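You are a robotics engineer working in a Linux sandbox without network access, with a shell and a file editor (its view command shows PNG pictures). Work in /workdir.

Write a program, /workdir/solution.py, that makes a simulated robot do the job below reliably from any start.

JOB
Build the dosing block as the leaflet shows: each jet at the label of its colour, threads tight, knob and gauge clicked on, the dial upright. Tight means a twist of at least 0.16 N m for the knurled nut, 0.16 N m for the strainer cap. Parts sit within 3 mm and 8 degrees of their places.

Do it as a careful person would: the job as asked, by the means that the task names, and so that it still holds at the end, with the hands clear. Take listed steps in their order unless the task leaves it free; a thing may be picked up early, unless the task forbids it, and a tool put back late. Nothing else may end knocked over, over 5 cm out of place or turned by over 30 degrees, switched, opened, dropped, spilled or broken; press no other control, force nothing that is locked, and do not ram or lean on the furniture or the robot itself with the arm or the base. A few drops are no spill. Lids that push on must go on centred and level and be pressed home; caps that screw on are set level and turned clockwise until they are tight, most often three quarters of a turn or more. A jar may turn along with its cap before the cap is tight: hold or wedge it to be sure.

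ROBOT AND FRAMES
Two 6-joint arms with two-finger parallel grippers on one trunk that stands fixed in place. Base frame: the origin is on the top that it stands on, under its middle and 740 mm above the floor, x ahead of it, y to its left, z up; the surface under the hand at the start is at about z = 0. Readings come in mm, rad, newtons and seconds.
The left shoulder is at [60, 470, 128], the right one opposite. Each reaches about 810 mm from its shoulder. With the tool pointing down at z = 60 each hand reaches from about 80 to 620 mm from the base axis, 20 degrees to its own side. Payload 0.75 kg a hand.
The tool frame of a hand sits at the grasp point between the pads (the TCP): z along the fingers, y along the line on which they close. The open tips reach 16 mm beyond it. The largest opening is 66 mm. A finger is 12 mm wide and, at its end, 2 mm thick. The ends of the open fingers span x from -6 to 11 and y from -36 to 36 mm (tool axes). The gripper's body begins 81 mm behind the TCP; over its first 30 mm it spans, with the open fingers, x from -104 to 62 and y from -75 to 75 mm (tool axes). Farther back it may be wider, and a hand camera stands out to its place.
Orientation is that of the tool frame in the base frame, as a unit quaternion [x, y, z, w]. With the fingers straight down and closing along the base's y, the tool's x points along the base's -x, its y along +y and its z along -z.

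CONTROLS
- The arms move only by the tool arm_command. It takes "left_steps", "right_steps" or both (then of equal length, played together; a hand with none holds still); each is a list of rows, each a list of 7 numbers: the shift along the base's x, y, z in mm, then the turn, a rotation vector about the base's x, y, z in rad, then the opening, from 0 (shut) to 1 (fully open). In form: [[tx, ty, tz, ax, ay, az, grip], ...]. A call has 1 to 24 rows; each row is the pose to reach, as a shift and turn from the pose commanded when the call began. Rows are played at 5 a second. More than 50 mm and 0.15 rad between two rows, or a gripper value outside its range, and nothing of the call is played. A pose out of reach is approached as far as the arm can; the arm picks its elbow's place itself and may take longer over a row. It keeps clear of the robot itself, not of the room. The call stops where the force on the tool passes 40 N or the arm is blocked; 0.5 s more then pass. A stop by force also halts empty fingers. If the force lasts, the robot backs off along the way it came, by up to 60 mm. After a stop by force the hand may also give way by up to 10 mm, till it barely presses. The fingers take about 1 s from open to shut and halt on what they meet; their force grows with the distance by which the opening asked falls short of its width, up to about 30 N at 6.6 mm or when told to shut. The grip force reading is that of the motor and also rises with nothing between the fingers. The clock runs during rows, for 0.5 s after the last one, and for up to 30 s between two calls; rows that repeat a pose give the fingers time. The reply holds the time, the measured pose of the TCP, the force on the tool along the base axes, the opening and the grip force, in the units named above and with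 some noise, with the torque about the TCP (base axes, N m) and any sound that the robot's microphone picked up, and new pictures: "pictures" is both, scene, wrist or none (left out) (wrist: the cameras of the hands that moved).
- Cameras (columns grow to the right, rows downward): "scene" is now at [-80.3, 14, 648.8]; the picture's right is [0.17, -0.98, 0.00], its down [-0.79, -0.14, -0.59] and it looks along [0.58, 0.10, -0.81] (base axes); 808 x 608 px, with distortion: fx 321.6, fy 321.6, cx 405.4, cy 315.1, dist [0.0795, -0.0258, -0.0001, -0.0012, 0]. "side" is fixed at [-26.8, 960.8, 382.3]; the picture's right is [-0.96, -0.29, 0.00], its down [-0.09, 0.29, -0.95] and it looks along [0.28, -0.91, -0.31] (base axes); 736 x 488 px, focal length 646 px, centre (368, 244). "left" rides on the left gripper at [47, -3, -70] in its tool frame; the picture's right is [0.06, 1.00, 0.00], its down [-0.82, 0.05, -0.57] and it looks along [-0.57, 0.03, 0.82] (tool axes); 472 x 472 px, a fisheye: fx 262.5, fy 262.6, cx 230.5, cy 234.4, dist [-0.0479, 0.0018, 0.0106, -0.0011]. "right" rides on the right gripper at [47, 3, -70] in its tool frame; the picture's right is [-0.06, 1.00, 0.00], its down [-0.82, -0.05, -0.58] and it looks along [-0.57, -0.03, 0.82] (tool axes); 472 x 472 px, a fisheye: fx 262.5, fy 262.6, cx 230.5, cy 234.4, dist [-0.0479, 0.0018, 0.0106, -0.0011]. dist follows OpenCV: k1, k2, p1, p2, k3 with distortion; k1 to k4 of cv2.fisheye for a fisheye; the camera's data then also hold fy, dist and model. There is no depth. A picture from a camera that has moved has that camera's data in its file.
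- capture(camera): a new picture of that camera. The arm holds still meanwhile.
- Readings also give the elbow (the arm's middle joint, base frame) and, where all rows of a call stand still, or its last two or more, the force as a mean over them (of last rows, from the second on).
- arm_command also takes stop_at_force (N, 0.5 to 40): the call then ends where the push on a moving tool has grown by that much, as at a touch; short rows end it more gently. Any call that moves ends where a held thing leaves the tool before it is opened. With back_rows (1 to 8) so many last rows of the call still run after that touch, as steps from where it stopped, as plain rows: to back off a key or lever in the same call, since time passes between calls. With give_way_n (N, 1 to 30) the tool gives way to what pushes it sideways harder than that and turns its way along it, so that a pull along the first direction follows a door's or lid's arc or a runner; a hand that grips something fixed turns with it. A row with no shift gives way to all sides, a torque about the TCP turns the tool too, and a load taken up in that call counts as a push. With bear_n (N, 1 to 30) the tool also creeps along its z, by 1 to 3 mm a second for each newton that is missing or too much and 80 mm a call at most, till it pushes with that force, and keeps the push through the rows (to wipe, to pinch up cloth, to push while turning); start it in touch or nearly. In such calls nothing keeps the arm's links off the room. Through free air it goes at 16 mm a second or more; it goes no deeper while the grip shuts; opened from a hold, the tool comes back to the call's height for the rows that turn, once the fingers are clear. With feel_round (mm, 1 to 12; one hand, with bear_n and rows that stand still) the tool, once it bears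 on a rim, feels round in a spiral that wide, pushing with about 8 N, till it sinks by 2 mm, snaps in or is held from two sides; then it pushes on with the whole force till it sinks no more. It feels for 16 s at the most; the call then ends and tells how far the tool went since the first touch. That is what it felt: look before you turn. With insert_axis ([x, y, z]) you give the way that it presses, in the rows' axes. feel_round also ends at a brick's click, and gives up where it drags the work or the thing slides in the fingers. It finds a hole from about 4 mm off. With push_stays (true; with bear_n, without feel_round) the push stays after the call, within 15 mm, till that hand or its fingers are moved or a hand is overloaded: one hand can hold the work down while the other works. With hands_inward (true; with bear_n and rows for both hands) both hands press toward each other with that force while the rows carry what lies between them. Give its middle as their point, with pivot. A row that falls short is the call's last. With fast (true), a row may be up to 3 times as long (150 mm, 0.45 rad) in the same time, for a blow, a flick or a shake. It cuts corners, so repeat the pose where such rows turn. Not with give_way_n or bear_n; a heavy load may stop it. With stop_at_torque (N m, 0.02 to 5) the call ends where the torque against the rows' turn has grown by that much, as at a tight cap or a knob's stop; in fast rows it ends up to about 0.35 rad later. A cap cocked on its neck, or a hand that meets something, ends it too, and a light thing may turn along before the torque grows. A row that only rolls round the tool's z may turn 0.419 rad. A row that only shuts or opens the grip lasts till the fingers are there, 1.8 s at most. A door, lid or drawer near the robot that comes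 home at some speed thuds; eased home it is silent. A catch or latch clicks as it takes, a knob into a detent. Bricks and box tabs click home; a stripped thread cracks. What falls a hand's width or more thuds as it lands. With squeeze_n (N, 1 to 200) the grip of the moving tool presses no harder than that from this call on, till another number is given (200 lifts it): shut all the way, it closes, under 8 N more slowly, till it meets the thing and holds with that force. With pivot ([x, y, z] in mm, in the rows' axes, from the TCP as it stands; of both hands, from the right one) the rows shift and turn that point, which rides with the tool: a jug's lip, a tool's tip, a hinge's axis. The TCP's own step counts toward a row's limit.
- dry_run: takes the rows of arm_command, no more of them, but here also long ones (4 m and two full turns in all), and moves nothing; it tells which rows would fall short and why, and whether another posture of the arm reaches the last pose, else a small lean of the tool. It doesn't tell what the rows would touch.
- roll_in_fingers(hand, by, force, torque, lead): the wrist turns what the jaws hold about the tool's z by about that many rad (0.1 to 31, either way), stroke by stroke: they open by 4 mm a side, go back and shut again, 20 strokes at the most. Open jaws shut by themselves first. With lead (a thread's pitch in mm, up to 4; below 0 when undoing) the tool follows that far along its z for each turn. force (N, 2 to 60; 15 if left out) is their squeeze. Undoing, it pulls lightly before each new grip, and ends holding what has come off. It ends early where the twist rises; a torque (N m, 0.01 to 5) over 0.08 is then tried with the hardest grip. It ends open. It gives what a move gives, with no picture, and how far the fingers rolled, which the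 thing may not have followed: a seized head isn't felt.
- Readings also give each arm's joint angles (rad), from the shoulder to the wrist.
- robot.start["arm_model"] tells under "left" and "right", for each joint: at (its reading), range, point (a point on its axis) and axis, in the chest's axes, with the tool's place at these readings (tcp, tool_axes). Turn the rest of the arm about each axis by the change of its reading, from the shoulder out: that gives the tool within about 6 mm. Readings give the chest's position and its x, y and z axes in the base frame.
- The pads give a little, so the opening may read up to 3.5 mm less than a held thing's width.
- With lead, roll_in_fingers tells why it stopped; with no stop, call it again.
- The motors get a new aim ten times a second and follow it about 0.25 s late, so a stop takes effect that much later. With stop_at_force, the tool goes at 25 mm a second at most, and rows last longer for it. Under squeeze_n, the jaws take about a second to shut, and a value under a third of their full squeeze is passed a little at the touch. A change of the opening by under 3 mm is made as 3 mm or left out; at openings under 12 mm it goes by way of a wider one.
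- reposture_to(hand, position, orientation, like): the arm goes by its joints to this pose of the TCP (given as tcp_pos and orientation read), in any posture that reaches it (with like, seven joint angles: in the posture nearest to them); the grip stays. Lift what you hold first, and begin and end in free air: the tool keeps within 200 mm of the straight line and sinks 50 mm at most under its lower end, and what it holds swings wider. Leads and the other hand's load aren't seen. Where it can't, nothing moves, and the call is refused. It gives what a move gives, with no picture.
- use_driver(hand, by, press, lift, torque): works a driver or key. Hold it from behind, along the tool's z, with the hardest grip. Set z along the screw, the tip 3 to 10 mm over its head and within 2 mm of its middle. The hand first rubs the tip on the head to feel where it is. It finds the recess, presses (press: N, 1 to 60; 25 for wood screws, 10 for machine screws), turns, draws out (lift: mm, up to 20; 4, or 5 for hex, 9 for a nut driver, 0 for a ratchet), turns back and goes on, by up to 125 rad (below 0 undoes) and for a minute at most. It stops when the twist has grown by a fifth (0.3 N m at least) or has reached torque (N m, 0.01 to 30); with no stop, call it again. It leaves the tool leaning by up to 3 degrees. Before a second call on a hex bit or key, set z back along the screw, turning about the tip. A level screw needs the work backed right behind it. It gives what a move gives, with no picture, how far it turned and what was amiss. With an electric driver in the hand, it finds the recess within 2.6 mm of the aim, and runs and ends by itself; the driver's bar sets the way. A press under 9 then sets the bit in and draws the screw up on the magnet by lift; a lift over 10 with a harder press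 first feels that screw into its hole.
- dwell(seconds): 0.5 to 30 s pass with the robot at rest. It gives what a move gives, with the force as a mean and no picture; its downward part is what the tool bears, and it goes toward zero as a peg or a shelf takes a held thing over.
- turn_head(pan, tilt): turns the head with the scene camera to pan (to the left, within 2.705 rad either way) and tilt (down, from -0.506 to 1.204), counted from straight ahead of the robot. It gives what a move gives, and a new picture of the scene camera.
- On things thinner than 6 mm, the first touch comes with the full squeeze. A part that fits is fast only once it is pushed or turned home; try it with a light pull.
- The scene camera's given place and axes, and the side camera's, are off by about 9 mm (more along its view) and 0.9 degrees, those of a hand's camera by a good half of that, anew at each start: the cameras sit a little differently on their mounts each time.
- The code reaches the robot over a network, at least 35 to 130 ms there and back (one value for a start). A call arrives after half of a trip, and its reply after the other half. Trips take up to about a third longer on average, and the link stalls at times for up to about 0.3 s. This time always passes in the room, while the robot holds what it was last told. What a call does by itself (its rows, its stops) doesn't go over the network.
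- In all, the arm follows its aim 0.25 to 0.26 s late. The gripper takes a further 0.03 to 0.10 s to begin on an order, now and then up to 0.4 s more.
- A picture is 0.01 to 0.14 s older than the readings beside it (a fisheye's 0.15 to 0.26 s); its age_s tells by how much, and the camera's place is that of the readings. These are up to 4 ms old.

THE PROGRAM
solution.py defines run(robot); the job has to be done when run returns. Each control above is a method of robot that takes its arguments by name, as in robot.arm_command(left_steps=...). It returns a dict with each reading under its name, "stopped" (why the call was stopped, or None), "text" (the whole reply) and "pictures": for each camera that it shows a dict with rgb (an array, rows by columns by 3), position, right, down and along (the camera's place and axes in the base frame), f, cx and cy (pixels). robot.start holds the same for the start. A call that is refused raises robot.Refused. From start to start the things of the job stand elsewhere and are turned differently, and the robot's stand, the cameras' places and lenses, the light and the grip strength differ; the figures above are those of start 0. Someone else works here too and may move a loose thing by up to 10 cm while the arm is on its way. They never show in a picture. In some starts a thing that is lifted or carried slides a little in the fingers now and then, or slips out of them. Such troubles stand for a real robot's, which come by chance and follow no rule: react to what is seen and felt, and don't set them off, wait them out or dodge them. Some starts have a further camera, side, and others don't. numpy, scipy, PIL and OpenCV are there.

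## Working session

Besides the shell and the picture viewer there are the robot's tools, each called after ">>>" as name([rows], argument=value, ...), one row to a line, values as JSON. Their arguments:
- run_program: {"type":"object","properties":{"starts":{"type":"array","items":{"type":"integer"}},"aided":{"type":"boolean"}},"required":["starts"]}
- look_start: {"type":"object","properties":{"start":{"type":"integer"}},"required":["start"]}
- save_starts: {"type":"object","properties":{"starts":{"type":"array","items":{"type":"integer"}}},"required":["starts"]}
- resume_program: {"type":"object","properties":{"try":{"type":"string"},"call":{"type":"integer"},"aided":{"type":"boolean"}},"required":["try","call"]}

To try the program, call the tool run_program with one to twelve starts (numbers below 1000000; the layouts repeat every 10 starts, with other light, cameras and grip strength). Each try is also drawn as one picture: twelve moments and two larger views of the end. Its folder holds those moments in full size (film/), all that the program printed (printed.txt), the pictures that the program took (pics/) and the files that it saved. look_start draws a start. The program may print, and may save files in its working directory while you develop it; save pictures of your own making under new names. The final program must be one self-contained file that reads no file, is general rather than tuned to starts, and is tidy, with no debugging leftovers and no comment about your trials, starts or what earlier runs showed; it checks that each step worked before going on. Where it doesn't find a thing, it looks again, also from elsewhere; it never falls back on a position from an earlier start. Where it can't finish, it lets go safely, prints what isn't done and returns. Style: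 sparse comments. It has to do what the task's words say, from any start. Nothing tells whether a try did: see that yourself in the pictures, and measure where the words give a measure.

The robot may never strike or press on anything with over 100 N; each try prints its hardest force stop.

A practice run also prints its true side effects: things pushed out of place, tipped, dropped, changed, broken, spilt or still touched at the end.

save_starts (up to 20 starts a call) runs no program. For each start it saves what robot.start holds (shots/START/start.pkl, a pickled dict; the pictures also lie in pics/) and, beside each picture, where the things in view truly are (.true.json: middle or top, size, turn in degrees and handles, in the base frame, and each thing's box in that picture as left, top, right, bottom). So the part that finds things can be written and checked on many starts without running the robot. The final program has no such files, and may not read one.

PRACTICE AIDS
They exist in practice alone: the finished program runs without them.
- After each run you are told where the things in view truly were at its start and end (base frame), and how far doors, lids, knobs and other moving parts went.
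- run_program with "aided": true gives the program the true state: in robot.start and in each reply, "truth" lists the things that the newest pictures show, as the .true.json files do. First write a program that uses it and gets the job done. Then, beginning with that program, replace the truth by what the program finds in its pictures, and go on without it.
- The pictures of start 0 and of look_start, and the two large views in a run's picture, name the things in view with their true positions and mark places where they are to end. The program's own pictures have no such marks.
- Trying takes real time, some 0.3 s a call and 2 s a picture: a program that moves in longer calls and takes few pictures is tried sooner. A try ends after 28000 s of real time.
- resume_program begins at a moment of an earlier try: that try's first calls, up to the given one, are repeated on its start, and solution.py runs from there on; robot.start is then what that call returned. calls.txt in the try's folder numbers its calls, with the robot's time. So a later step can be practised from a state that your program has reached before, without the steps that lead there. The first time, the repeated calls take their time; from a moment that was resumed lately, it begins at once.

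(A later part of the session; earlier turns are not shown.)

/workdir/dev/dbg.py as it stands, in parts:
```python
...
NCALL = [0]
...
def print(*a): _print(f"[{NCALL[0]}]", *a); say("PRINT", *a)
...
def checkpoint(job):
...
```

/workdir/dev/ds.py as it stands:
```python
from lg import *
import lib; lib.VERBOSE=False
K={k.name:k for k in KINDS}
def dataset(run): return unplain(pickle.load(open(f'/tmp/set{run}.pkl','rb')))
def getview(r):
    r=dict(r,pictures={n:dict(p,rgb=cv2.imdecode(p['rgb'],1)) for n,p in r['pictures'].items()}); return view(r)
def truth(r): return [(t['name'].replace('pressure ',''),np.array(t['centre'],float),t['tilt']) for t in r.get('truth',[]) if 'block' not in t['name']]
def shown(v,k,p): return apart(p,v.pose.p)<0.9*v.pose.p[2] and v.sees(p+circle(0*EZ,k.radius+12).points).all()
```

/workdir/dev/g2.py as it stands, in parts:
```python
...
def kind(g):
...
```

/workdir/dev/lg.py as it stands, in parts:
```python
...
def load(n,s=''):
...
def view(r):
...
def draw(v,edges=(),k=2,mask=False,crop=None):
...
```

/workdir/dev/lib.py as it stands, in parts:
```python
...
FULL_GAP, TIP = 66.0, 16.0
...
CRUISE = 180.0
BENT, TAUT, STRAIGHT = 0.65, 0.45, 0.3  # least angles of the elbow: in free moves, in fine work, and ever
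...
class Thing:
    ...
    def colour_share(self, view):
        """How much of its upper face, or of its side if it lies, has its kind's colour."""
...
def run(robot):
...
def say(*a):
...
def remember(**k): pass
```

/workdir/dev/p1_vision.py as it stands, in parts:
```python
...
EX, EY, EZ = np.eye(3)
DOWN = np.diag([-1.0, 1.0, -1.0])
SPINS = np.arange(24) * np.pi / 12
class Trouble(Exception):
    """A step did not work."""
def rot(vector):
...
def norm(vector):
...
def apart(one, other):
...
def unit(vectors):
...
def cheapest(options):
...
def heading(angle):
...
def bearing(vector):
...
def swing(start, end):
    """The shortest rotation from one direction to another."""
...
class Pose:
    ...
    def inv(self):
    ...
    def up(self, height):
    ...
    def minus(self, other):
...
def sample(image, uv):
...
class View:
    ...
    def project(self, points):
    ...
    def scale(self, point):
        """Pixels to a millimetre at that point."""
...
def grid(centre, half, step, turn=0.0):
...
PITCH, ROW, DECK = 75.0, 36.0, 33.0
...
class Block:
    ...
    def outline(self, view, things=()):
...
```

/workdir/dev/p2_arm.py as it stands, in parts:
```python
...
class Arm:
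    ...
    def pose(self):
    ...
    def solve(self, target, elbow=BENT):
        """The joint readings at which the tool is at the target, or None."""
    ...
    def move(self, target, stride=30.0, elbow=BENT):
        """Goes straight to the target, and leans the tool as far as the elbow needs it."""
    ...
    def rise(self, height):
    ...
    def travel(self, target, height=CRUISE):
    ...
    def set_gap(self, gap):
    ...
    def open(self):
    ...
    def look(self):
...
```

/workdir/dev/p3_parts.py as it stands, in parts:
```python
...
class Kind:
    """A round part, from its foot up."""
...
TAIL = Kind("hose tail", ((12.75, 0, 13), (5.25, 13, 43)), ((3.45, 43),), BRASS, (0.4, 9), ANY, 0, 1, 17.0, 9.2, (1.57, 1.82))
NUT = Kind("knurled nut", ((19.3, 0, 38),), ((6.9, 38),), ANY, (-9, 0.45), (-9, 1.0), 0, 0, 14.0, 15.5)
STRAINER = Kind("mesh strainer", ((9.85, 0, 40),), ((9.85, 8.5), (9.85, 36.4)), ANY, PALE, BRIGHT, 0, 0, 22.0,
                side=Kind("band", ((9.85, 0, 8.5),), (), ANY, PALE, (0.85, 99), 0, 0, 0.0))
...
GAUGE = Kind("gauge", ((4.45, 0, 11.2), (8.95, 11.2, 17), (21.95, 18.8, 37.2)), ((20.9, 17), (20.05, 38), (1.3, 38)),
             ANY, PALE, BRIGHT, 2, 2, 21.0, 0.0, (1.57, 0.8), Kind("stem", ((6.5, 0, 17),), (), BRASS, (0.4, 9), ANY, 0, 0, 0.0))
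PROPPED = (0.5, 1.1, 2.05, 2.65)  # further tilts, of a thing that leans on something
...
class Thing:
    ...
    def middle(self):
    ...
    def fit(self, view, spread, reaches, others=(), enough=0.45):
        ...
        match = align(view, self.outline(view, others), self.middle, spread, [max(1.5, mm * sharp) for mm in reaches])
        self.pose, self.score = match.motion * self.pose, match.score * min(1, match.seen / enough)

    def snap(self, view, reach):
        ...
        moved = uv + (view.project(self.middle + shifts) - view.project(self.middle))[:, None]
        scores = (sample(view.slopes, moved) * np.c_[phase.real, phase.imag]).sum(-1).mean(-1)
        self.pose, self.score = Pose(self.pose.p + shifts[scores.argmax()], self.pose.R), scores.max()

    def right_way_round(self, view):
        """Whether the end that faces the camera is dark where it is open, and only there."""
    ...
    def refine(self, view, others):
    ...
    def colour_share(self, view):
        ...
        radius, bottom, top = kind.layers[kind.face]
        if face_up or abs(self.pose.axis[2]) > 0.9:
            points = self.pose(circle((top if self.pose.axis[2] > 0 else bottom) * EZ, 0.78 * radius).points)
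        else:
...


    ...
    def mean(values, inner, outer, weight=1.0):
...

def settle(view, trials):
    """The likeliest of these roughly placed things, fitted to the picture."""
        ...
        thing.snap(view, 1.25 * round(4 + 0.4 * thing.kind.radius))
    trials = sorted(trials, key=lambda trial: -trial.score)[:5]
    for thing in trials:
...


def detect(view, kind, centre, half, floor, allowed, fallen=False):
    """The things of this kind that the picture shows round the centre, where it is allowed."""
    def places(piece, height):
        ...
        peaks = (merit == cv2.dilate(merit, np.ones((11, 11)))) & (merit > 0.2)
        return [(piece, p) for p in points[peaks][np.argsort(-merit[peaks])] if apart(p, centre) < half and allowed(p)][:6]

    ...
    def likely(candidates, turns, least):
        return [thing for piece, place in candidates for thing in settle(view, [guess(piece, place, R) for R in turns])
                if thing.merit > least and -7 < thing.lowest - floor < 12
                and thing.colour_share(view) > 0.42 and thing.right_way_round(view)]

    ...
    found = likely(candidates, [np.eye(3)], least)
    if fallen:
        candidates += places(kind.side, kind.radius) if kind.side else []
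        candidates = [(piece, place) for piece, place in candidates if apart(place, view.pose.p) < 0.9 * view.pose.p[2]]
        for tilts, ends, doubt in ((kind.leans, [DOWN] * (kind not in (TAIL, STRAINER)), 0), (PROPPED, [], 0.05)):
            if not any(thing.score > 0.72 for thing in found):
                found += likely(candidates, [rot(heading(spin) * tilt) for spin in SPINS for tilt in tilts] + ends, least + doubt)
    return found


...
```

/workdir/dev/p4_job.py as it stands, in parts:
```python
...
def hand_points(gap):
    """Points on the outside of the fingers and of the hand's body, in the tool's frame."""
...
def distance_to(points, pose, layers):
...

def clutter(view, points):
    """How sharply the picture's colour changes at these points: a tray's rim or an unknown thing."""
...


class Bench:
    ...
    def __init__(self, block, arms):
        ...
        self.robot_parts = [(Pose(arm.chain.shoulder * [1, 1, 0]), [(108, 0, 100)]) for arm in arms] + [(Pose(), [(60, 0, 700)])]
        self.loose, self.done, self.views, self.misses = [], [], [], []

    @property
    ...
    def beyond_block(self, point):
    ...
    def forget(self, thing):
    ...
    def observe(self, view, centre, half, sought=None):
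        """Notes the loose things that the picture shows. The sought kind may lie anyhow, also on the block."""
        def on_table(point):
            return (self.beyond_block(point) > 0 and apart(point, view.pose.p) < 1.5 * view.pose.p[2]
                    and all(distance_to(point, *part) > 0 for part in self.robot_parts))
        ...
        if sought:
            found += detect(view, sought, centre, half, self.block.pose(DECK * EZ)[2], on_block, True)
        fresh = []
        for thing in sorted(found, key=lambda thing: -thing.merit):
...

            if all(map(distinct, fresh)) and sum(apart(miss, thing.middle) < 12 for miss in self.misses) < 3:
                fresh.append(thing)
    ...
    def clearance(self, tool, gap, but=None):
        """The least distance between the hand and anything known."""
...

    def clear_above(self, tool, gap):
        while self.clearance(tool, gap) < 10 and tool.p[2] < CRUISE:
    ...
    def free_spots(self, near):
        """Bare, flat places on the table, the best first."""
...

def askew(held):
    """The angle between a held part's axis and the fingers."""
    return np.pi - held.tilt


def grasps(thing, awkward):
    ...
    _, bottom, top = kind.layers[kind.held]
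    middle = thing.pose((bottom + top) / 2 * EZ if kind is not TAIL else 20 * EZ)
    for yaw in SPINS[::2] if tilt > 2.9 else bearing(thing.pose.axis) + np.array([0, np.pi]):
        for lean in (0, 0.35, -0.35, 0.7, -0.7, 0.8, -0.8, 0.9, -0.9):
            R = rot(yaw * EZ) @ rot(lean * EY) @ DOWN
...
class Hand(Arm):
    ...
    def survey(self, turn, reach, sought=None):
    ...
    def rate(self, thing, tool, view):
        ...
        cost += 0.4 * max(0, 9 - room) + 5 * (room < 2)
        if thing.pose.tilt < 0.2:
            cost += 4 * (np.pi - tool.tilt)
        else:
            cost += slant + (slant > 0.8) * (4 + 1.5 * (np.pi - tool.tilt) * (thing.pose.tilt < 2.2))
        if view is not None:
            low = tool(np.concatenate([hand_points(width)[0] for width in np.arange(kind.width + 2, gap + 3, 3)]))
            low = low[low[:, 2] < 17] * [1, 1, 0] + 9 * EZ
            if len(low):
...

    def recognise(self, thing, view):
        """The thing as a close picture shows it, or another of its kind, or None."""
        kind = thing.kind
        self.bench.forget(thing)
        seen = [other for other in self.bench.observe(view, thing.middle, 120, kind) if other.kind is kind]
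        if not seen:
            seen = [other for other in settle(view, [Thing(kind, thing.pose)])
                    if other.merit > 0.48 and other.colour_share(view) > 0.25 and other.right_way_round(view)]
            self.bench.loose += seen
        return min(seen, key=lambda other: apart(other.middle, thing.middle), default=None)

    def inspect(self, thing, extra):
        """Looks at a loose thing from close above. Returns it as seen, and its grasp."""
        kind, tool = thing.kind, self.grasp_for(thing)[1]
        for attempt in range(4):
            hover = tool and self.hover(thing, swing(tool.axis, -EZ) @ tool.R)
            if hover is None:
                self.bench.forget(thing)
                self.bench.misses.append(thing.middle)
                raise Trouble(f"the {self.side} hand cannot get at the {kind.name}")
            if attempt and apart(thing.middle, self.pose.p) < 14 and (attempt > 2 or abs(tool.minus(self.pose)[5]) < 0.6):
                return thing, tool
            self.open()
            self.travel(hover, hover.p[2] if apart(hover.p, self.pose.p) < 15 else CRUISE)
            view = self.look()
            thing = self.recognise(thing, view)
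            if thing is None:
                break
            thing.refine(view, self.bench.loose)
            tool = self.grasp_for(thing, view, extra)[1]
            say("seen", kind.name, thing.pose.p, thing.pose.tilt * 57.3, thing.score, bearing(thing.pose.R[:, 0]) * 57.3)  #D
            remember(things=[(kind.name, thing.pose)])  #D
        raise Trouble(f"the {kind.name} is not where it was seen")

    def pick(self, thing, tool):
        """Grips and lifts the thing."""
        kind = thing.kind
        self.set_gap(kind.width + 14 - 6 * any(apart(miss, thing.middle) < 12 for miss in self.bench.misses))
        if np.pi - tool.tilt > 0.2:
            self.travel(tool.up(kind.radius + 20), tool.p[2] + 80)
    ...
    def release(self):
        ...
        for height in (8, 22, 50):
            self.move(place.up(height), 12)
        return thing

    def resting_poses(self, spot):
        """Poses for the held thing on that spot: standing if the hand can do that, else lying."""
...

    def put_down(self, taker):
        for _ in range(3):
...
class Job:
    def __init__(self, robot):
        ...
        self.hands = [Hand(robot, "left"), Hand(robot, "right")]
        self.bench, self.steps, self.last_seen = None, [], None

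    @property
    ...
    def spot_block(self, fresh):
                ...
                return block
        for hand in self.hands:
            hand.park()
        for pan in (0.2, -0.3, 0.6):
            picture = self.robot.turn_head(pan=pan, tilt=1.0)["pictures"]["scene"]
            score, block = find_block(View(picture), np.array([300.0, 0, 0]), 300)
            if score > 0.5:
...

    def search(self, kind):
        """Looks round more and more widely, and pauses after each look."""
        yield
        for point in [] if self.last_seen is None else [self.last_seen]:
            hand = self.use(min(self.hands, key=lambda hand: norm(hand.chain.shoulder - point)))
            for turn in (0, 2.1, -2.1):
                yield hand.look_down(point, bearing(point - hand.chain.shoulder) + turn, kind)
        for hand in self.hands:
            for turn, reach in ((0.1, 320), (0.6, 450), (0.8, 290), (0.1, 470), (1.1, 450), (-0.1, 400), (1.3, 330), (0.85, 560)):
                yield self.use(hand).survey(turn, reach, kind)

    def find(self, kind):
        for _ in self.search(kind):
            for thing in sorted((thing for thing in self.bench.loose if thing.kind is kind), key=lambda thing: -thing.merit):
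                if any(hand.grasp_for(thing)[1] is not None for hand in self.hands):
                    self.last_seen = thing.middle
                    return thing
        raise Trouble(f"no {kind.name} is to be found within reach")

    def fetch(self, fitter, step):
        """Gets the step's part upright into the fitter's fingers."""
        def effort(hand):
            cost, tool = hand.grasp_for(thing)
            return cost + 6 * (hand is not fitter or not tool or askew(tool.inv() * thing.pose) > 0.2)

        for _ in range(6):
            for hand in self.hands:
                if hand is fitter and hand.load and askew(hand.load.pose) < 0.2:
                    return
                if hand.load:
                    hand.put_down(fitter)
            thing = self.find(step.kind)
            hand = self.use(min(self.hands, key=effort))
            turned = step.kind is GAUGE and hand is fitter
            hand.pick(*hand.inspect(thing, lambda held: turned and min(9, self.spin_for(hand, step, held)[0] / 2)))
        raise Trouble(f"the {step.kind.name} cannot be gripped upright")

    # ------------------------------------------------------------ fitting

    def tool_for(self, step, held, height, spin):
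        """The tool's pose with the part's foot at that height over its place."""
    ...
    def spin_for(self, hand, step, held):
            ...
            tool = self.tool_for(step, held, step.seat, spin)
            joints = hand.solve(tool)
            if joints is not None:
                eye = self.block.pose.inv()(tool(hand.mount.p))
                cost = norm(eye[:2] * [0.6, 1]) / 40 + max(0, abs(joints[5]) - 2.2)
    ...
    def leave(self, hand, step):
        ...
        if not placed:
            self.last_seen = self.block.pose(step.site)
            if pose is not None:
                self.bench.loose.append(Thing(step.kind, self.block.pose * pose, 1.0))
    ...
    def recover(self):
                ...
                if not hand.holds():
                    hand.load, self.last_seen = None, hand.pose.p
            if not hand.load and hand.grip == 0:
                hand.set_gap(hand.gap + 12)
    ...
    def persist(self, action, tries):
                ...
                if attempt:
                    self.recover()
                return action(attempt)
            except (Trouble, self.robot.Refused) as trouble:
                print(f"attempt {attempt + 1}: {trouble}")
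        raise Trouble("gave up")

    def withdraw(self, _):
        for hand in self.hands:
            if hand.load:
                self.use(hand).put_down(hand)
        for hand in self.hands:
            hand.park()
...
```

View /tmp/a.png

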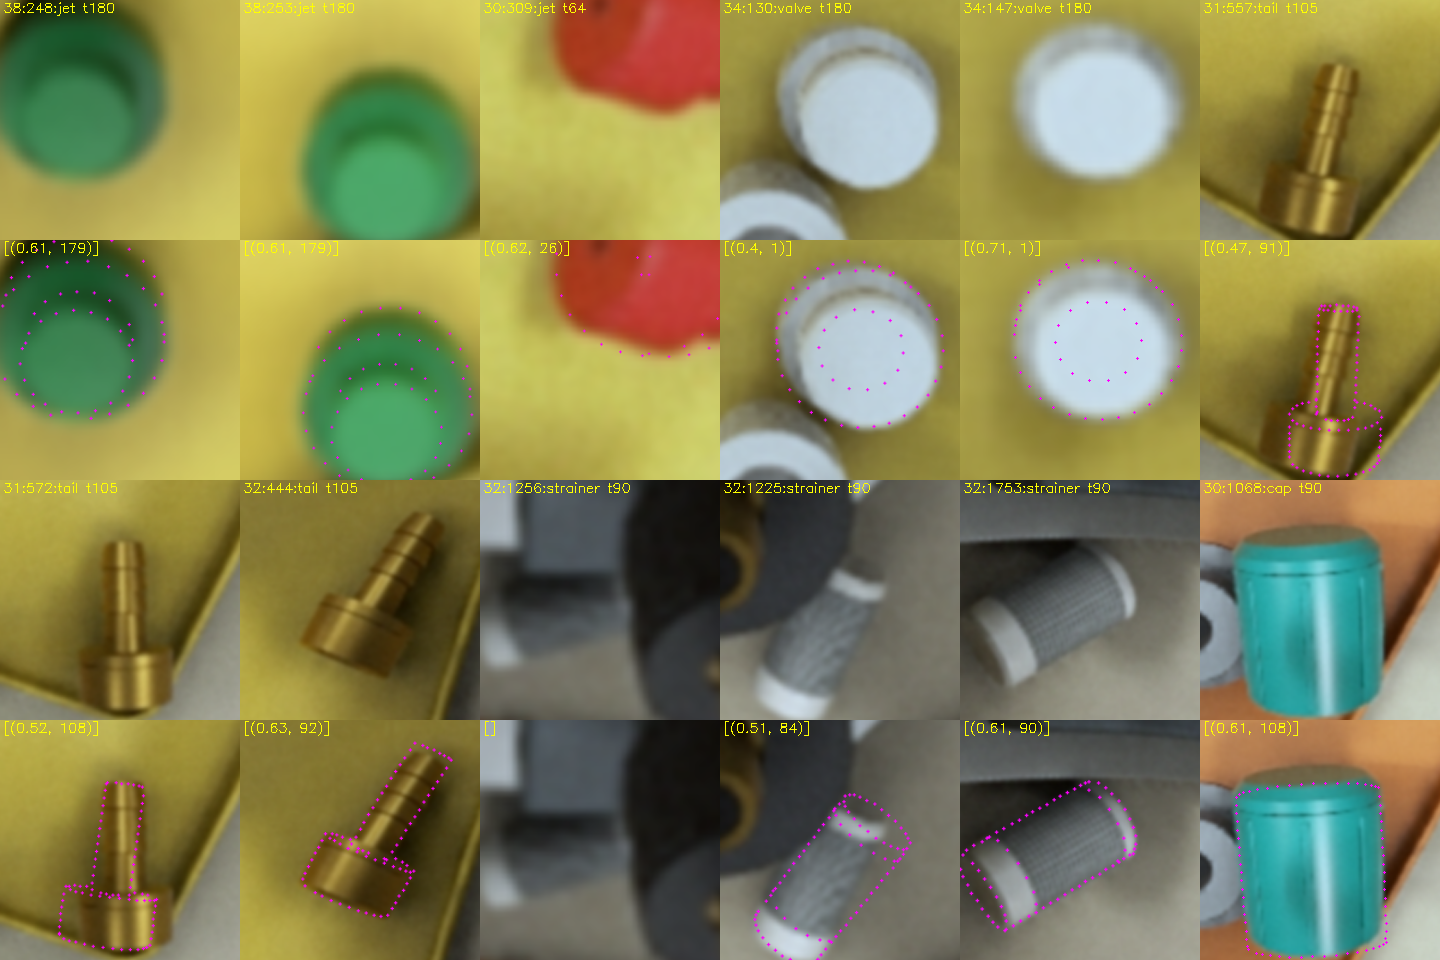

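```bash
cd /workdir/dev; python - <<'E'
def sub(f,a,b,n=1):
    s=open(f).read(); assert s.count(a)>=1,(f,a); assert n!=1 or s.count(a)==1,(f,a,s.count(a)); open(f,'w').write(s.replace(a,b))
f='p3_parts.py'
sub(f,"if thing.merit > least and -7","if thing.score > least and -7")
sub(f,'''    if fallen:
        candidates += places(kind.side, kind.radius) if kind.side else []
        candidates = [(piece, place) for piece, place in candidates if apart(place, view.pose.p) < 0.9 * view.pose.p[2]]
        for tilts, ends, doubt in ((kind.leans, [DOWN] * (kind not in (TAIL, STRAINER)), 0), (PROPPED, [], 0.05)):
            if not any(thing.score > 0.72 for thing in found):
                found += likely(candidates, [rot(heading(spin) * tilt) for spin in SPINS for tilt in tilts] + ends, least + doubt)
    return found
''','''    if fallen and not any(thing.score > 0.75 for thing in found):
        candidates += places(kind.side, kind.radius) if kind.side else []
        candidates = [(piece, place) for piece, place in candidates if apart(place, view.pose.p) < 0.9 * view.pose.p[2]]
        found += likely(candidates, [DOWN], least + 0.05) + likely(candidates, tilted(kind.leans), least + 0.05)
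        found = found or likely(candidates, tilted(PROPPED), least + 0.12)
    return found
''')
sub(f,'''def settle(view, trials):''','''def tilted(tilts):
    return [rot(heading(spin) * tilt) for spin in SPINS for tilt in tilts]


def settle(view, trials):''')
sub(f,"key=lambda trial: -trial.score)[:5]","key=lambda trial: -trial.score)[:8]")
E
python build.py lib; export OMP_NUM_THREADS=1 OPENBLAS_NUM_THREADS=1
cat > ev3.py <<'E'
# fallen gauge
from ds import *
import time
cv2.setNumThreads(1)
from multiprocessing import Pool
D=dataset(25)
C={31:(1455,1640,[177,-206,19]),32:(1640,1710,[77,-239,19]),34:(1706,1730,[260,-221,22]),35:(1297,1370,[171,-167,22]),36:(1220,1235,[388,-230,22])}
def one(i):
    r=D[i]
    if r['start'] not in C: return
    a,b,p=C[r['start']]; p=np.array(p,float)
    if not a<=r['n']<=b: return
    v=getview(r); t=time.time()
    F=lib.detect(v,GAUGE,v.pose.p*[1,1,0],250,2.0,lambda q:q[0]>0 and apart(q,v.pose.p)<1.5*v.pose.p[2] and np.max(abs(r['B'].inv()(q)[:2])-[125,78])>0,True)
    F.sort(key=lambda f:-f.merit)
    return f"{r['start']} {r['n']} z{r['cam'].p[2]:.0f} shown {int(shown(v,GAUGE,p))} {time.time()-t:.1f}s "+str([(f.middle.round().astype(int).tolist(),round(f.pose.tilt,2),round(f.score,2),round(f.lowest)) for f in F[:2]])
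for x in Pool(2).map(one,range(len(D)),2):
    if x and ('shown 1' in x or '[]' not in x): print(x)
E
time timeout 550 python ev3.py
```

```text
1765 lines
31 1461 z271 shown 1 8.0s [([177, -207, 20], 3.12, 0.81, 1), ([177, -207, 20], 3.13, 0.81, 1)]
31 1464 z165 shown 1 4.8s [([176, -207, 20], 3.11, 0.75, 1), ([176, -207, 20], 3.11, 0.75, 1)]
31 1467 z157 shown 1 5.4s [([175, -207, 21], 3.13, 0.68, 2), ([175, -207, 21], 3.13, 0.67, 2)]
31 1535 z264 shown 0 4.0s [([203, 11, 25], 1.59, 0.71, 3)]
31 1538 z248 shown 1 4.3s [([204, 11, 26], 1.56, 0.7, 4)]
31 1569 z259 shown 0 8.1s [([204, 7, 18], 1.57, 0.64, -4)]
31 1580 z270 shown 1 14.3s []
31 1584 z260 shown 0 5.6s [([207, 8, 25], 1.58, 0.66, 3)]
31 1588 z271 shown 1 7.5s [([208, 3, 24], 1.6, 0.76, 2)]
32 1646 z266 shown 1 18.0s []
32 1652 z119 shown 1 2.2s [([71, -234, 21], 3.11, 0.68, 2), ([71, -234, 21], 3.11, 0.67, 2)]
32 1659 z268 shown 1 5.3s [([75, -238, 15], 3.11, 0.78, -4)]
32 1665 z116 shown 1 5.0s []
32 1674 z263 shown 1 9.1s []
32 1695 z123 shown 1 2.5s [([70, -234, 22], 3.11, 0.65, 3), ([70, -234, 21], 3.11, 0.64, 3)]
34 1709 z266 shown 1 17.5s []
34 1711 z270 shown 1 17.1s []
34 1714 z180 shown 1 15.0s []
34 1718 z275 shown 1 15.3s []
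34 1720 z268 shown 1 16.5s []
34 1722 z176 shown 1 12.3s []
34 1725 z269 shown 1 14.6s []
34 1729 z178 shown 1 10.8s []
35 1303 z266 shown 1 9.7s [([165, -166, 12], 0.81, 0.89, -4), ([165, -166, 12], 0.81, 0.89, -4)]
35 1306 z165 shown 1 4.0s [([166, -166, 16], 0.82, 0.95, 0), ([166, -166, 16], 0.82, 0.95, 0)]
35 1311 z169 shown 1 4.8s [([166, -166, 16], 0.82, 0.96, 0), ([166, -166, 17], 0.82, 0.96, 0)]
35 1314 z273 shown 1 10.0s [([166, -167, 16], 0.82, 0.89, -1), ([143, -159, 13], 0.66, 0.87, -5)]
35 1316 z270 shown 1 7.0s [([167, -167, 18], 0.8, 0.84, 2), ([167, -167, 18], 0.8, 0.83, 1)]
35 1319 z263 shown 1 7.9s [([166, -166, 16], 0.82, 0.92, 0), ([166, -166, 16], 0.82, 0.92, 0)]
35 1345 z269 shown 1 9.8s [([164, -166, 15], 0.79, 0.72, -1), ([164, -167, 16], 0.79, 0.72, 0)]
35 1348 z168 shown 1 6.1s [([168, -168, 21], 0.8, 0.8, 4), ([169, -168, 22], 0.81, 0.79, 6)]
35 1352 z273 shown 1 10.3s [([166, -166, 12], 0.79, 0.9, -5), ([140, -158, 12], 0.82, 0.88, -5)]
35 1355 z157 shown 1 3.3s [([166, -167, 16], 0.83, 0.96, 0), ([166, -167, 17], 0.84, 0.96, 0)]
35 1358 z272 shown 1 9.0s [([167, -166, 12], 0.8, 0.91, -4), ([167, -166, 12], 0.8, 0.91, -5)]
35 1365 z164 shown 1 5.4s [([166, -167, 17], 0.8, 0.92, 0), ([166, -166, 14], 0.79, 0.92, -2)]
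36 1226 z255 shown 0 6.8s [([388, -247, 17], 0.79, 0.89, 0), ([388, -247, 16], 0.78, 0.89, -1)]
36 1230 z150 shown 1 11.5s []
real	5m22.049s
user	10m22.110s
sys	0m1.615s
```

```bash
cd /workdir/dev; export OMP_NUM_THREADS=1 OPENBLAS_NUM_THREADS=1; cat > g3.py <<'E'
from ds import *
D=dataset(25); ims=[]
for st,n,p in ((34,1714,[262,-262,22]),(34,1722,[262,-262,22]),(34,1718,[262,-262,22]),(32,1665,[72,-235,20]),(36,1230,[388,-247,17]),(31,1580,[206,8,22])):
    r=[r for r in D if r['start']==st and r['n']==n][0]; v=getview(r); p=np.array(p,float)
    if st==34:
        r0=[r for r in D if r['start']==34 and r['n']==1714][0]; v0=getview(r0); G=grid(np.array([260,-220,22.]),120,1).reshape(-1,3); p=G[np.linalg.norm(v0.project(G)-[335,133],axis=1).argmin()]
    tried=[]; _s=lib.settle
    def spy(view,trials):
        res=_s(view,trials); tried.extend(res); return res
    lib.settle=spy; F=lib.detect(v,GAUGE,p,45,2.0,lambda q:True,True); lib.settle=_s
    T=sorted([t for t in tried if apart(t.middle,p)<25],key=lambda t:-t.score)[:3]
    print(st,n,p,len(tried),[(round(t.score,2),round(t.pose.tilt,2),round(t.colour_share(v),2),round(t.lowest)) for t in T])
    h=int(42*v.scale(p)); k=max(2,round(150/h))
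    ims.append(np.vstack([cv2.resize(draw(v,e,k=k,crop=(p,h)),(300,300)) for e in ([],[t.outline(v) for t in T[:1]])]))
cv2.imwrite('/tmp/a.png',np.hstack(ims)[...,::-1])
E
python g3.py
```

```text
34 1714 [ 273. -291.   22.] 157 [(0.6, 1.53, 0.88, 1), (0.59, 1.53, 0.87, 3), (0.58, 1.53, 0.87, 3)]
34 1722 [ 273. -291.   22.] 176 [(0.6, 1.51, 1.0, 2), (0.6, 1.52, 1.0, 2), (0.58, 1.52, 1.0, 2)]
34 1718 [ 273. -291.   22.] 67 [(0.64, 1.46, 1.0, 3), (0.64, 1.46, 1.0, 3), (0.57, 1.48, 1.0, 2)]
32 1665 [  72. -235.   20.] 52 [(0.61, 3.11, 0.38, 2), (0.59, 3.11, 0.37, 3), (0.49, 2.64, 1.0, -5)]
36 1230 [ 388. -247.   17.] 48 [(0.83, 0.78, 1.0, 3), (0.58, 0.78, 1.0, 3), (0.57, 0.8, 0.56, 8)]
31 1580 [206.   8.  22.] 0 []
```

View /tmp/a.png

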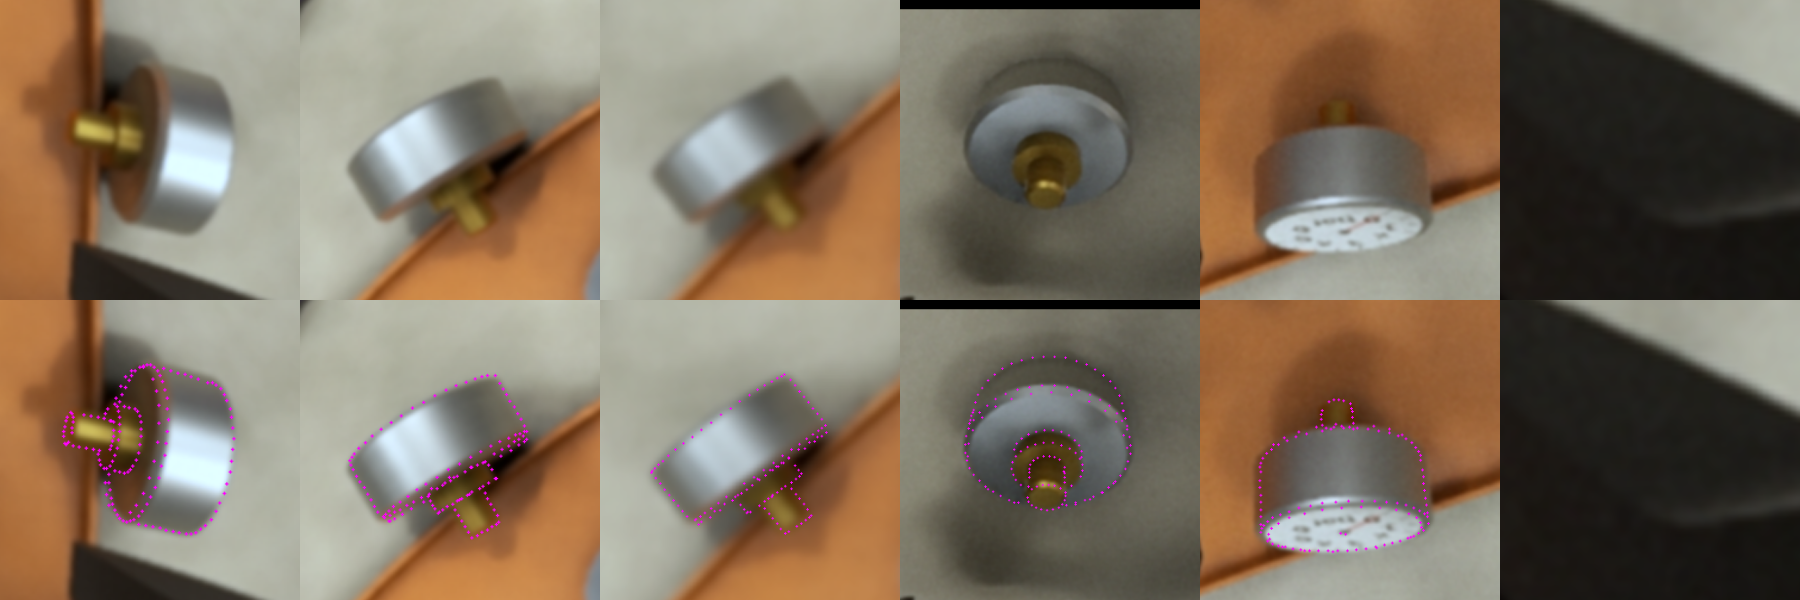

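```bash
cd /workdir/dev; export OMP_NUM_THREADS=1 OPENBLAS_NUM_THREADS=1; cat > g4.py <<'E'
from ds import *
import cProfile,pstats
cv2.setNumThreads(1)
D=dataset(25); r=[r for r in D if r['start']==34 and r['n']==1718][0]; v=getview(r)
cProfile.run("lib.detect(v,GAUGE,v.pose.p*[1,1,0],250,2.0,lambda q:True,True)",'/tmp/pr')
pstats.Stats('/tmp/pr').sort_stats('cumtime').print_stats(22)
E
python g4.py | tail -26 | cut -c1-140
```

```text
   ncalls  tottime  percall  cumtime  percall filename:lineno(function)
        1    0.000    0.000   21.995   21.995 {built-in method builtins.exec}
        1    0.000    0.000   21.995   21.995 <string>:1(<module>)
        1    0.000    0.000   21.995   21.995 /workdir/dev/lib.py:935(detect)
        4    0.001    0.000   21.809    5.452 /workdir/dev/lib.py:949(likely)
       42    0.019    0.000   21.742    0.518 /workdir/dev/lib.py:921(settle)
     1746    2.311    0.001   12.925    0.007 /workdir/dev/lib.py:850(snap)
      260    0.012    0.000    8.776    0.034 /workdir/dev/lib.py:841(fit)
      140    0.110    0.001    7.810    0.056 /workdir/dev/lib.py:992(match_dial)
     8400    5.795    0.001    5.795    0.001 {matchTemplate}
     1866    0.275    0.000    4.650    0.002 /workdir/dev/lib.py:820(outline)
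    35424    3.302    0.000    3.302    0.000 {method 'reduce' of 'numpy.ufunc' objects}
     9148    0.011    0.000    3.109    0.000 {method 'sum' of 'numpy.ndarray' objects}
     3810    0.059    0.000    2.664    0.001 /workdir/dev/lib.py:107(sample)
    16794    0.279    0.000    2.170    0.000 /workdir/dev/lib.py:211(circle)
    13884    0.659    0.000    1.211    0.000 /workdir/dev/lib.py:147(project)
    36104    0.110    0.000    1.163    0.000 /workdir/dev/lib.py:189(__init__)
     3810    1.085    0.000    1.085    0.000 {remap}
     1070    0.023    0.000    0.887    0.001 /workdir/dev/lib.py:997(marks)
      930    0.016    0.000    0.817    0.001 /workdir/dev/lib.py:1011(misfit)
```

```bash
cd /workdir/dev; python - <<'E'
def sub(f,a,b,n=1):
    s=open(f).read(); assert s.count(a)>=1,(f,a); assert n!=1 or s.count(a)==1,(f,a,s.count(a)); open(f,'w').write(s.replace(a,b))
def between(f,a,b,new):
    s=open(f).read(); i=s.index(a); j=s.index(b,i); open(f,'w').write(s[:i]+new+s[j:])
f='p3_parts.py'
sub(f,"scores = (sample(view.slopes, moved) * np.c_[phase.real, phase.imag]).sum(-1).mean(-1)","scores = sample(view.slopes, moved).reshape(len(shifts), -1) @ np.c_[phase.real, phase.imag].ravel() / len(uv)")
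sub(f,"        self.pose, self.score = match.motion * self.pose, match.score * min(1, match.seen / enough)\n",
"        score = match.score * min(1, match.seen / enough)\n        self.pose, self.score = match.motion * self.pose, score ** 0.7 if self.kind is GAUGE else score\n")
sub(f,'Kind("stem", ((6.5, 0, 17),)','Kind("stem", ((6.0, 0, 17),)')
sub(f,"        if face_up or abs(self.pose.axis[2]) > 0.9:\n","        if face_up or abs(self.pose.axis[2]) > 0.9 and kind is self.kind:\n")
sub(f,"allowed(p)][:6]","allowed(p)][:6 + 3 * fallen]")

f='p4_job.py'
sub(f,"        self.loose, self.done, self.views, self.misses = [], [], [], []\n","""        self.loose, self.done, self.views = [], [], []
        self.misses = []  # where the fingers failed to grip
        self.hints = []   # kinds, and where one of them was lost
""")
sub(f,"            return (self.beyond_block(point) > 0 and apart","            return (point[0] > 0 and self.beyond_block(point) > 0 and apart")
sub(f,"            found += detect(view, sought, centre, half, self.block.pose(DECK * EZ)[2], on_block, True)\n",
"""            found += [thing for thing in detect(view, sought, centre, half, self.block.pose(DECK * EZ)[2], on_block, True)
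                      if thing.score > 0.7 or sought is not NUT]
""")
sub(f,"if all(map(distinct, fresh)) and sum(apart(miss, thing.middle) < 12 for miss in self.misses) < 3:","if all(map(distinct, fresh)) and count_near(self.misses, thing) < 3:")
sub(f,"def clutter(view, points):",'''def count_near(points, thing):
    return sum(apart(point, thing.middle) < 14 for point in points)


def clutter(view, points):''')
sub(f,"    def clear_above(self",'''    def in_the_way(self, thing, tool):
        """Another loose thing on which the fingers would land, or None."""
        fingers = tool(hand_points(thing.kind.width + 14)[0])
        return next((other for other in self.loose
                     if other is not thing and distance_to(fingers, other.pose, other.kind.layers).min() < 1), None)

    def clear_above(self''')
sub(f,"thing.pose((bottom + top) / 2 * EZ if kind is not TAIL else 20 * EZ)","thing.pose((bottom + top) / 2 * EZ)")
sub(f,"(0, 0.35, -0.35, 0.7, -0.7, 0.8, -0.8, 0.9, -0.9)","(0, 0.35, -0.35, 0.55, -0.55, 0.68, -0.68, 0.8, -0.8, 0.9, -0.9)")
sub(f,'''        if thing.pose.tilt < 0.2:
            cost += 4 * (np.pi - tool.tilt)
        else:
            cost += slant + (slant > 0.8) * (4 + 1.5 * (np.pi - tool.tilt) * (thing.pose.tilt < 2.2))
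''','''        if thing.pose.tilt < 0.2:
            cost += 4 * askew(tool)
        elif slant < 0.82 + kind.slack:
            cost += askew(tool) ** 2 + max(0, slant - kind.slack) ** 2
        else:
            cost += askew(tool) ** 2 + (slant - np.pi / 2) ** 2 + 5
''')
sub(f,'''def askew(held):
    """The angle between a held part's axis and the fingers."""
    return np.pi - held.tilt
''','''def askew(pose):
    """The tool's lean, or the angle between a held part's axis and the fingers."""
    return np.pi - pose.tilt
''')
between(f,"    def recognise(self","    def pick(self",'''    def recognise(self, thing, view):
        """The thing as a close picture shows it, or another of its kind, or None."""
        self.bench.forget(thing)
        seen = min((other for other in self.bench.observe(view, thing.middle, 120, thing.kind) if other.kind is thing.kind),
                   key=lambda other: apart(other.middle, thing.middle), default=None)
        if seen and (seen.pose.tilt < 0.2 or apart(seen.middle, thing.middle) > 14):
            return seen
        same, = settle(view, [Thing(thing.kind, thing.pose)])
        if same.score > (seen.score - 0.06 if seen else 0.52) and same.colour_share(view) > 0.25 and same.right_way_round(view):
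            self.bench.forget(seen)
            self.bench.loose.append(same)
            return same
        return seen

    def inspect(self, thing, extra=lambda held: 0):
        """Looks at a loose thing from close above. Returns it as seen and its grasp, or None."""
        tool = self.grasp_for(thing)[1]
        for attempt in range(4):
            hover = tool and self.hover(thing, swing(tool.axis, -EZ) @ tool.R)
            if hover is None:
                break
            if attempt and apart(thing.middle, self.pose.p) < 14 and (attempt > 2 or abs(tool.minus(self.pose)[5]) < 0.6):
                return thing, tool
            self.open()
            self.travel(hover, hover.p[2] if apart(hover.p, self.pose.p) < 15 else CRUISE)
            view = self.look()
            thing = self.recognise(thing, view)
            if thing is None:
                break
            thing.refine(view, self.bench.loose)
            tool = self.grasp_for(thing, view, extra)[1]
            say("seen", thing.kind.name, thing.pose.p, thing.pose.tilt * 57.3, thing.score, bearing(thing.pose.R[:, 0]) * 57.3)  #D
            remember(things=[(thing.kind.name, thing.pose)])  #D
        say("inspect failed", thing is None)  #D
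        return None

''')
sub(f,"self.set_gap(kind.width + 14 - 6 * any(apart(miss, thing.middle) < 12 for miss in self.bench.misses))\n        if np.pi - tool.tilt > 0.2:","self.set_gap(kind.width + (8 if count_near(self.bench.misses, thing) % 2 else 14))\n        if askew(tool) > 0.2:")
sub(f,"            self.bench.misses.append(thing.middle)\n            self.bench.loose.append(thing)\n","            self.bench.misses.append(thing.middle)\n            self.bench.hints.append((kind, thing.middle))\n            self.bench.loose.append(thing)\n")
sub(f,"            self.move(place.up(height), 12)\n","            self.move(place.up(height), 12, TAUT)\n")
between(f,"    def resting_poses(self","    def put_down(self",'''    def can_stand(self):
        return askew(self.load.pose) < 0.9 + self.load.kind.slack

    def resting_poses(self, spot):
        """Poses for the held thing on that spot: standing if the hand can do that, else lying."""
        kind, held = self.load.kind, self.load.pose
        if self.can_stand():
            R = rot(unit(np.cross(EZ, held.R[2])) * np.clip(askew(held) - 0.55, 0, kind.slack))
        else:
            axis = DOWN @ held.axis
            R = swing(axis, unit(axis * [1, 1, 0])) @ DOWN @ held.R
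        things = [Thing(kind, Pose(R=rot(spin * EZ) @ R)) for spin in SPINS]
        return [Pose(spot - thing.middle * [1, 1, 0] - thing.lowest * EZ, thing.pose.R) for thing in things]

    def resting_place(self, taker):
        """Where to put the held thing so that the taker can grip it well."""
        kind, options = self.load.kind, []
        near = np.array([200.0, 0, 0]) if taker is not self else (self.pose.p + [200, 0, 0]) / 2
        for rank, spot in self.bench.free_spots(near):
            here = []
            for goal in self.resting_poses(spot):
                tool = goal * self.load.pose.inv()
                joints = self.solve(tool)
                if joints is not None and self.solve(tool.up(40), TAUT) is not None:
                    room = self.bench.clearance(tool, kind.width + 14)
                    here.append((rank + 0.1 * abs(joints[5]) + 0.4 * max(0, 12 - room) + 9 * (room < 2), goal))
            if not self.can_stand():
                options += [(cost + taker.grasp_for(Thing(kind, goal))[0], goal) for cost, goal in here[::2]]
            elif here:
                cost, goal = cheapest(here)
                options.append((cost + taker.grasp_for(Thing(kind, Pose(spot)))[0], goal))
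            if rank + 1.0 > cheapest(options)[0] or len(options) > 80:
                break
        cost, goal = cheapest(options)
        if cost == np.inf:
            raise Trouble("there is no free place on the table")
        say("spot", goal.p, goal.axis, cost)  #D
        return goal

''')
sub(f,"        self.bench, self.steps, self.last_seen = None, [], None\n","        self.bench, self.steps = None, []\n")
between(f,"    def search(self","    # ------------------------------------------------------------ fitting",'''    def search(self, kind):
        """Looks round more and more widely, and pauses after each look."""
        yield
        visited = []
        for lost, point in self.bench.hints[::-1]:
            if lost is kind and len(visited) < 3 and all(apart(point, other) > 60 for other in visited):
                visited.append(point)
                hand = min(self.hands, key=lambda hand: norm(hand.chain.shoulder - point))
                for turn in (0, 2.1, -2.1):
                    yield self.use(hand).look_down(point, bearing(point - hand.chain.shoulder) + turn, kind)
        for hand in sorted(self.hands, key=lambda hand: sum(apart(hand.chain.shoulder, point) for point in visited[:1])):
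            for turn, reach in ((0.1, 320), (0.6, 450), (0.8, 290), (0.1, 470), (1.1, 450), (-0.1, 400), (1.3, 330), (0.85, 560)):
                yield self.use(hand).survey(turn, reach, kind)
        self.bench.misses.clear()

    def take(self, fitter, step):
        """Finds the step's part and picks it up, or what is in the way of that."""
        def effort(hand):
            cost, tool = hand.grasp_for(thing)
            relayed = hand is not fitter or not tool or askew(tool.inv() * thing.pose) > 0.2
            return cost + 6 * relayed + apart(thing.middle, hand.chain.shoulder) / 250

        def awkwardness(held):
            return min(9, self.spin_for(hand, step, held)[0] / 2) if step.kind is GAUGE and hand is fitter else 0

        tried = []
        for _ in self.search(step.kind):
            while things := [thing for thing in self.bench.loose
                             if thing.kind is step.kind and count_near(tried, thing) < 1 + (thing.merit > 0.6)]:
                thing = max(things, key=lambda thing: thing.merit)
                hand = sorted(self.hands, key=effort)[count_near(tried, thing)]
                tried.append(thing.middle)
                found = hand.grasp_for(thing)[1] and self.use(hand).inspect(thing, awkwardness)
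                if found:
                    other = self.bench.in_the_way(*found)
                    say("in the way", other.kind.name) if other else 0  #D
                    return hand.pick(*(other and hand.inspect(other) or found))
                if thing.merit > 0.7:
                    self.bench.hints.append((step.kind, thing.middle))
        raise Trouble(f"no {step.kind.name} is to be found within reach")

    def fetch(self, fitter, step):
        """Gets the step's part upright into the fitter's fingers."""
        for _ in range(7):
            for hand in self.hands:
                if hand is fitter and hand.load and hand.load.kind is step.kind and askew(hand.load.pose) < 0.2:
                    return
                if hand.load:
                    hand.put_down(fitter)
            self.take(fitter, step)
        raise Trouble(f"the {step.kind.name} cannot be gripped upright")

''')
sub(f,'''            joints = hand.solve(tool)
            if joints is not None:
                eye =''','''            joints = hand.solve(tool, STRAIGHT)
            if joints is not None:
                eye =''')
sub(f,'''        for hand in self.hands:
            point = self.block.pose([*step.site[:2], step.entry + 40])
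            if hand.solve(Pose(point, rot(bearing(point - hand.chain.shoulder) * EZ) @ DOWN)) is not None:
                return hand
''','''        point = self.block.pose([*step.site[:2], step.seat + step.kind.tips + TIP])
        for elbow, hand in itertools.product((TAUT, STRAIGHT), self.hands):
            if hand.solve(Pose(point, rot(bearing(point - hand.chain.shoulder) * EZ) @ DOWN), elbow) is not None:
                return hand
''')
sub(f,"            self.last_seen = self.block.pose(step.site)\n","            self.bench.hints.append((step.kind, self.block.pose(step.site)))\n")
sub(f,"                    hand.load, self.last_seen = None, hand.pose.p\n","                    self.bench.hints.append((hand.load.kind, hand.pose.p))\n                    hand.load = None\n")
sub(f,'''            except (Trouble, self.robot.Refused) as trouble:
''','''            except Exception as trouble:
                if not isinstance(trouble, Trouble): print(traceback.format_exc())  #D
''')
sub(f,'''        try:
            self.recover()
            self.persist(self.withdraw, 3)
''','''        try:
            self.persist(self.withdraw, 4)
''')
sub(f,'''    def withdraw(self, _):
        for hand in self.hands:
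            if hand.load:
''','''    def withdraw(self, _):
        self.recover()
        for hand in self.hands:
            if hand.load:
''')
E
cat > xt.py <<'E'
SAVE=True
LOUD=1
NAMES=globals().get('NAMES',['gauge']*5)
def work(self):
    self.persist(self.prepare,4); b=self.bench
    rng=np.random.default_rng(int(abs(b.block.pose.p[0])*1000))
    names=NAMES(rng) if callable(NAMES) else NAMES
    for name in names:
        step=[s for s in self.steps if name in s.kind.name][0]; fitter=self.fitter_for(step)
        def get(attempt):
            for o in self.hands: o.liking=1.3*((attempt+1)%3-1)
            if fitter.load and attempt%2==0 and attempt: fitter.put_down(fitter)
            self.fetch(fitter,step)
            if step.kind is GAUGE and self.spin_for(fitter,step,fitter.load.pose)[1] is None:
                fitter.put_down(fitter); raise Trouble('regrip')
            fitter.rise(120); fitter.see_load()
            if fitter.load.score<0.45 or askew(fitter.load.pose)>0.2: fitter.put_down(fitter); raise Trouble('shifted')
        state={'n':0}; pick0=Hand.pick
        def pick(h,thing,tool):
            pick0(h,thing,tool); Hand.pick=pick0
            far=rng.random()<0.25
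            p=h.pose.up(rng.uniform(0,60))
            if far:
                h.rise(CRUISE); goal=b.block.pose.p if h is fitter else np.array([200,0,0]); t=rng.uniform(0.3,1)
                p=Pose([*((1-t)*h.pose.p+t*goal)[:2],CRUISE],h.pose.R)
            for _ in range(20):
                t=Pose(p.p,rot(heading(rng.uniform(0,6.3))*rng.uniform(0.1,0.7))@p.R)
                if h.solve(t) is not None and b.clearance(t,66)>15: h.move(t); break
            state['n']=NCALL[0]; print('DROP',thing.kind.name,h.pose.p.round())
            h.set_gap(66); h.set_gap(0); self.recover(); checkpoint(self)
            b.loose=[t for t in b.loose if t.kind is not step.kind]; b.hide=True
            raise Trouble('slipped')
        Hand.pick=pick
        try:
            self.persist(get,5); print('RECOVERED',name,NCALL[0]-state['n']); fitter.put_down(fitter)
        except Trouble:
            print('LOST',name); self.persist(self.withdraw,3)
            if name=='gauge': break
        Hand.pick=pick0
    self.persist(self.withdraw,3)
Job.work=work
E
python build.py debug xt.py; export OMP_NUM_THREADS=1 OPENBLAS_NUM_THREADS=1; timeout 200 python g3.py; grep -n "last_seen" p4_job.py
```

```text
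1807 lines
34 1714 [ 273. -291.   22.] 76 [(0.7, 1.53, 0.87, 1), (0.69, 1.53, 0.88, 3), (0.69, 1.53, 0.87, 3)]
34 1722 [ 273. -291.   22.] 105 [(0.7, 1.51, 1.0, 2), (0.68, 1.52, 1.0, 2), (0.67, 1.52, 1.0, 2)]
34 1718 [ 273. -291.   22.] 67 [(0.73, 1.46, 1.0, 3), (0.73, 1.46, 1.0, 3), (0.68, 1.48, 1.0, 2)]
32 1665 [  72. -235.   20.] 28 [(0.71, 3.11, 1.0, 2), (0.69, 3.11, 1.0, 3), (0.0, 0.8, 0.55, 2)]
36 1230 [ 388. -247.   17.] 48 [(0.83, 0.78, 1.0, 3), (0.69, 0.78, 1.0, 3), (0.68, 0.8, 0.6, 7)]
31 1580 [206.   8.  22.] 0 []
```

```bash
cd /workdir/dev; python - <<'E'
def sub(f,a,b,n=1):
    s=open(f).read(); assert s.count(a)>=1,(f,a); assert n!=1 or s.count(a)==1,(f,a,s.count(a)); open(f,'w').write(s.replace(a,b))
f='p4_job.py'
sub(f,'''                if found:
                    other = self.bench.in_the_way(*found)
                    say("in the way", other.kind.name) if other else 0  #D
                    return hand.pick(*(other and hand.inspect(other) or found))
''','''                if other := found and self.bench.in_the_way(*found):
                    say("in the way", other.kind.name)  #D
                    found = hand.inspect(other) or hand.inspect(found[0], awkwardness)
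                if found:
                    return hand.pick(*found)
''')
f='xt.py'
sub(f,"            b.loose=[t for t in b.loose if t.kind is not step.kind]; b.hide=True\n","""            import dataclasses
            for t in b.loose:
                if t.kind is step.kind: t.kind=dataclasses.replace(t.kind); HIDE.append((step.kind,t))
""")
sub(f,"        Hand.pick=pick0\n    self.persist","        Hand.pick=pick0\n        for k,t in HIDE: t.kind=k\n        HIDE.clear()\n    self.persist")
open(f,'a').write('''HIDE=[]
_detect=detect
def detect(view,kind,centre,half,floor,allowed,fallen=False):
    ok=lambda p: not any(k is kind and apart(t.middle,p)<kind.radius+4 for k,t in HIDE)
    return [t for t in _detect(view,kind,centre,half,floor,lambda p:allowed(p) and ok(p),fallen) if ok(t.middle)]
''')
E
python build.py debug xt.py
```

```text
1808 lines
```

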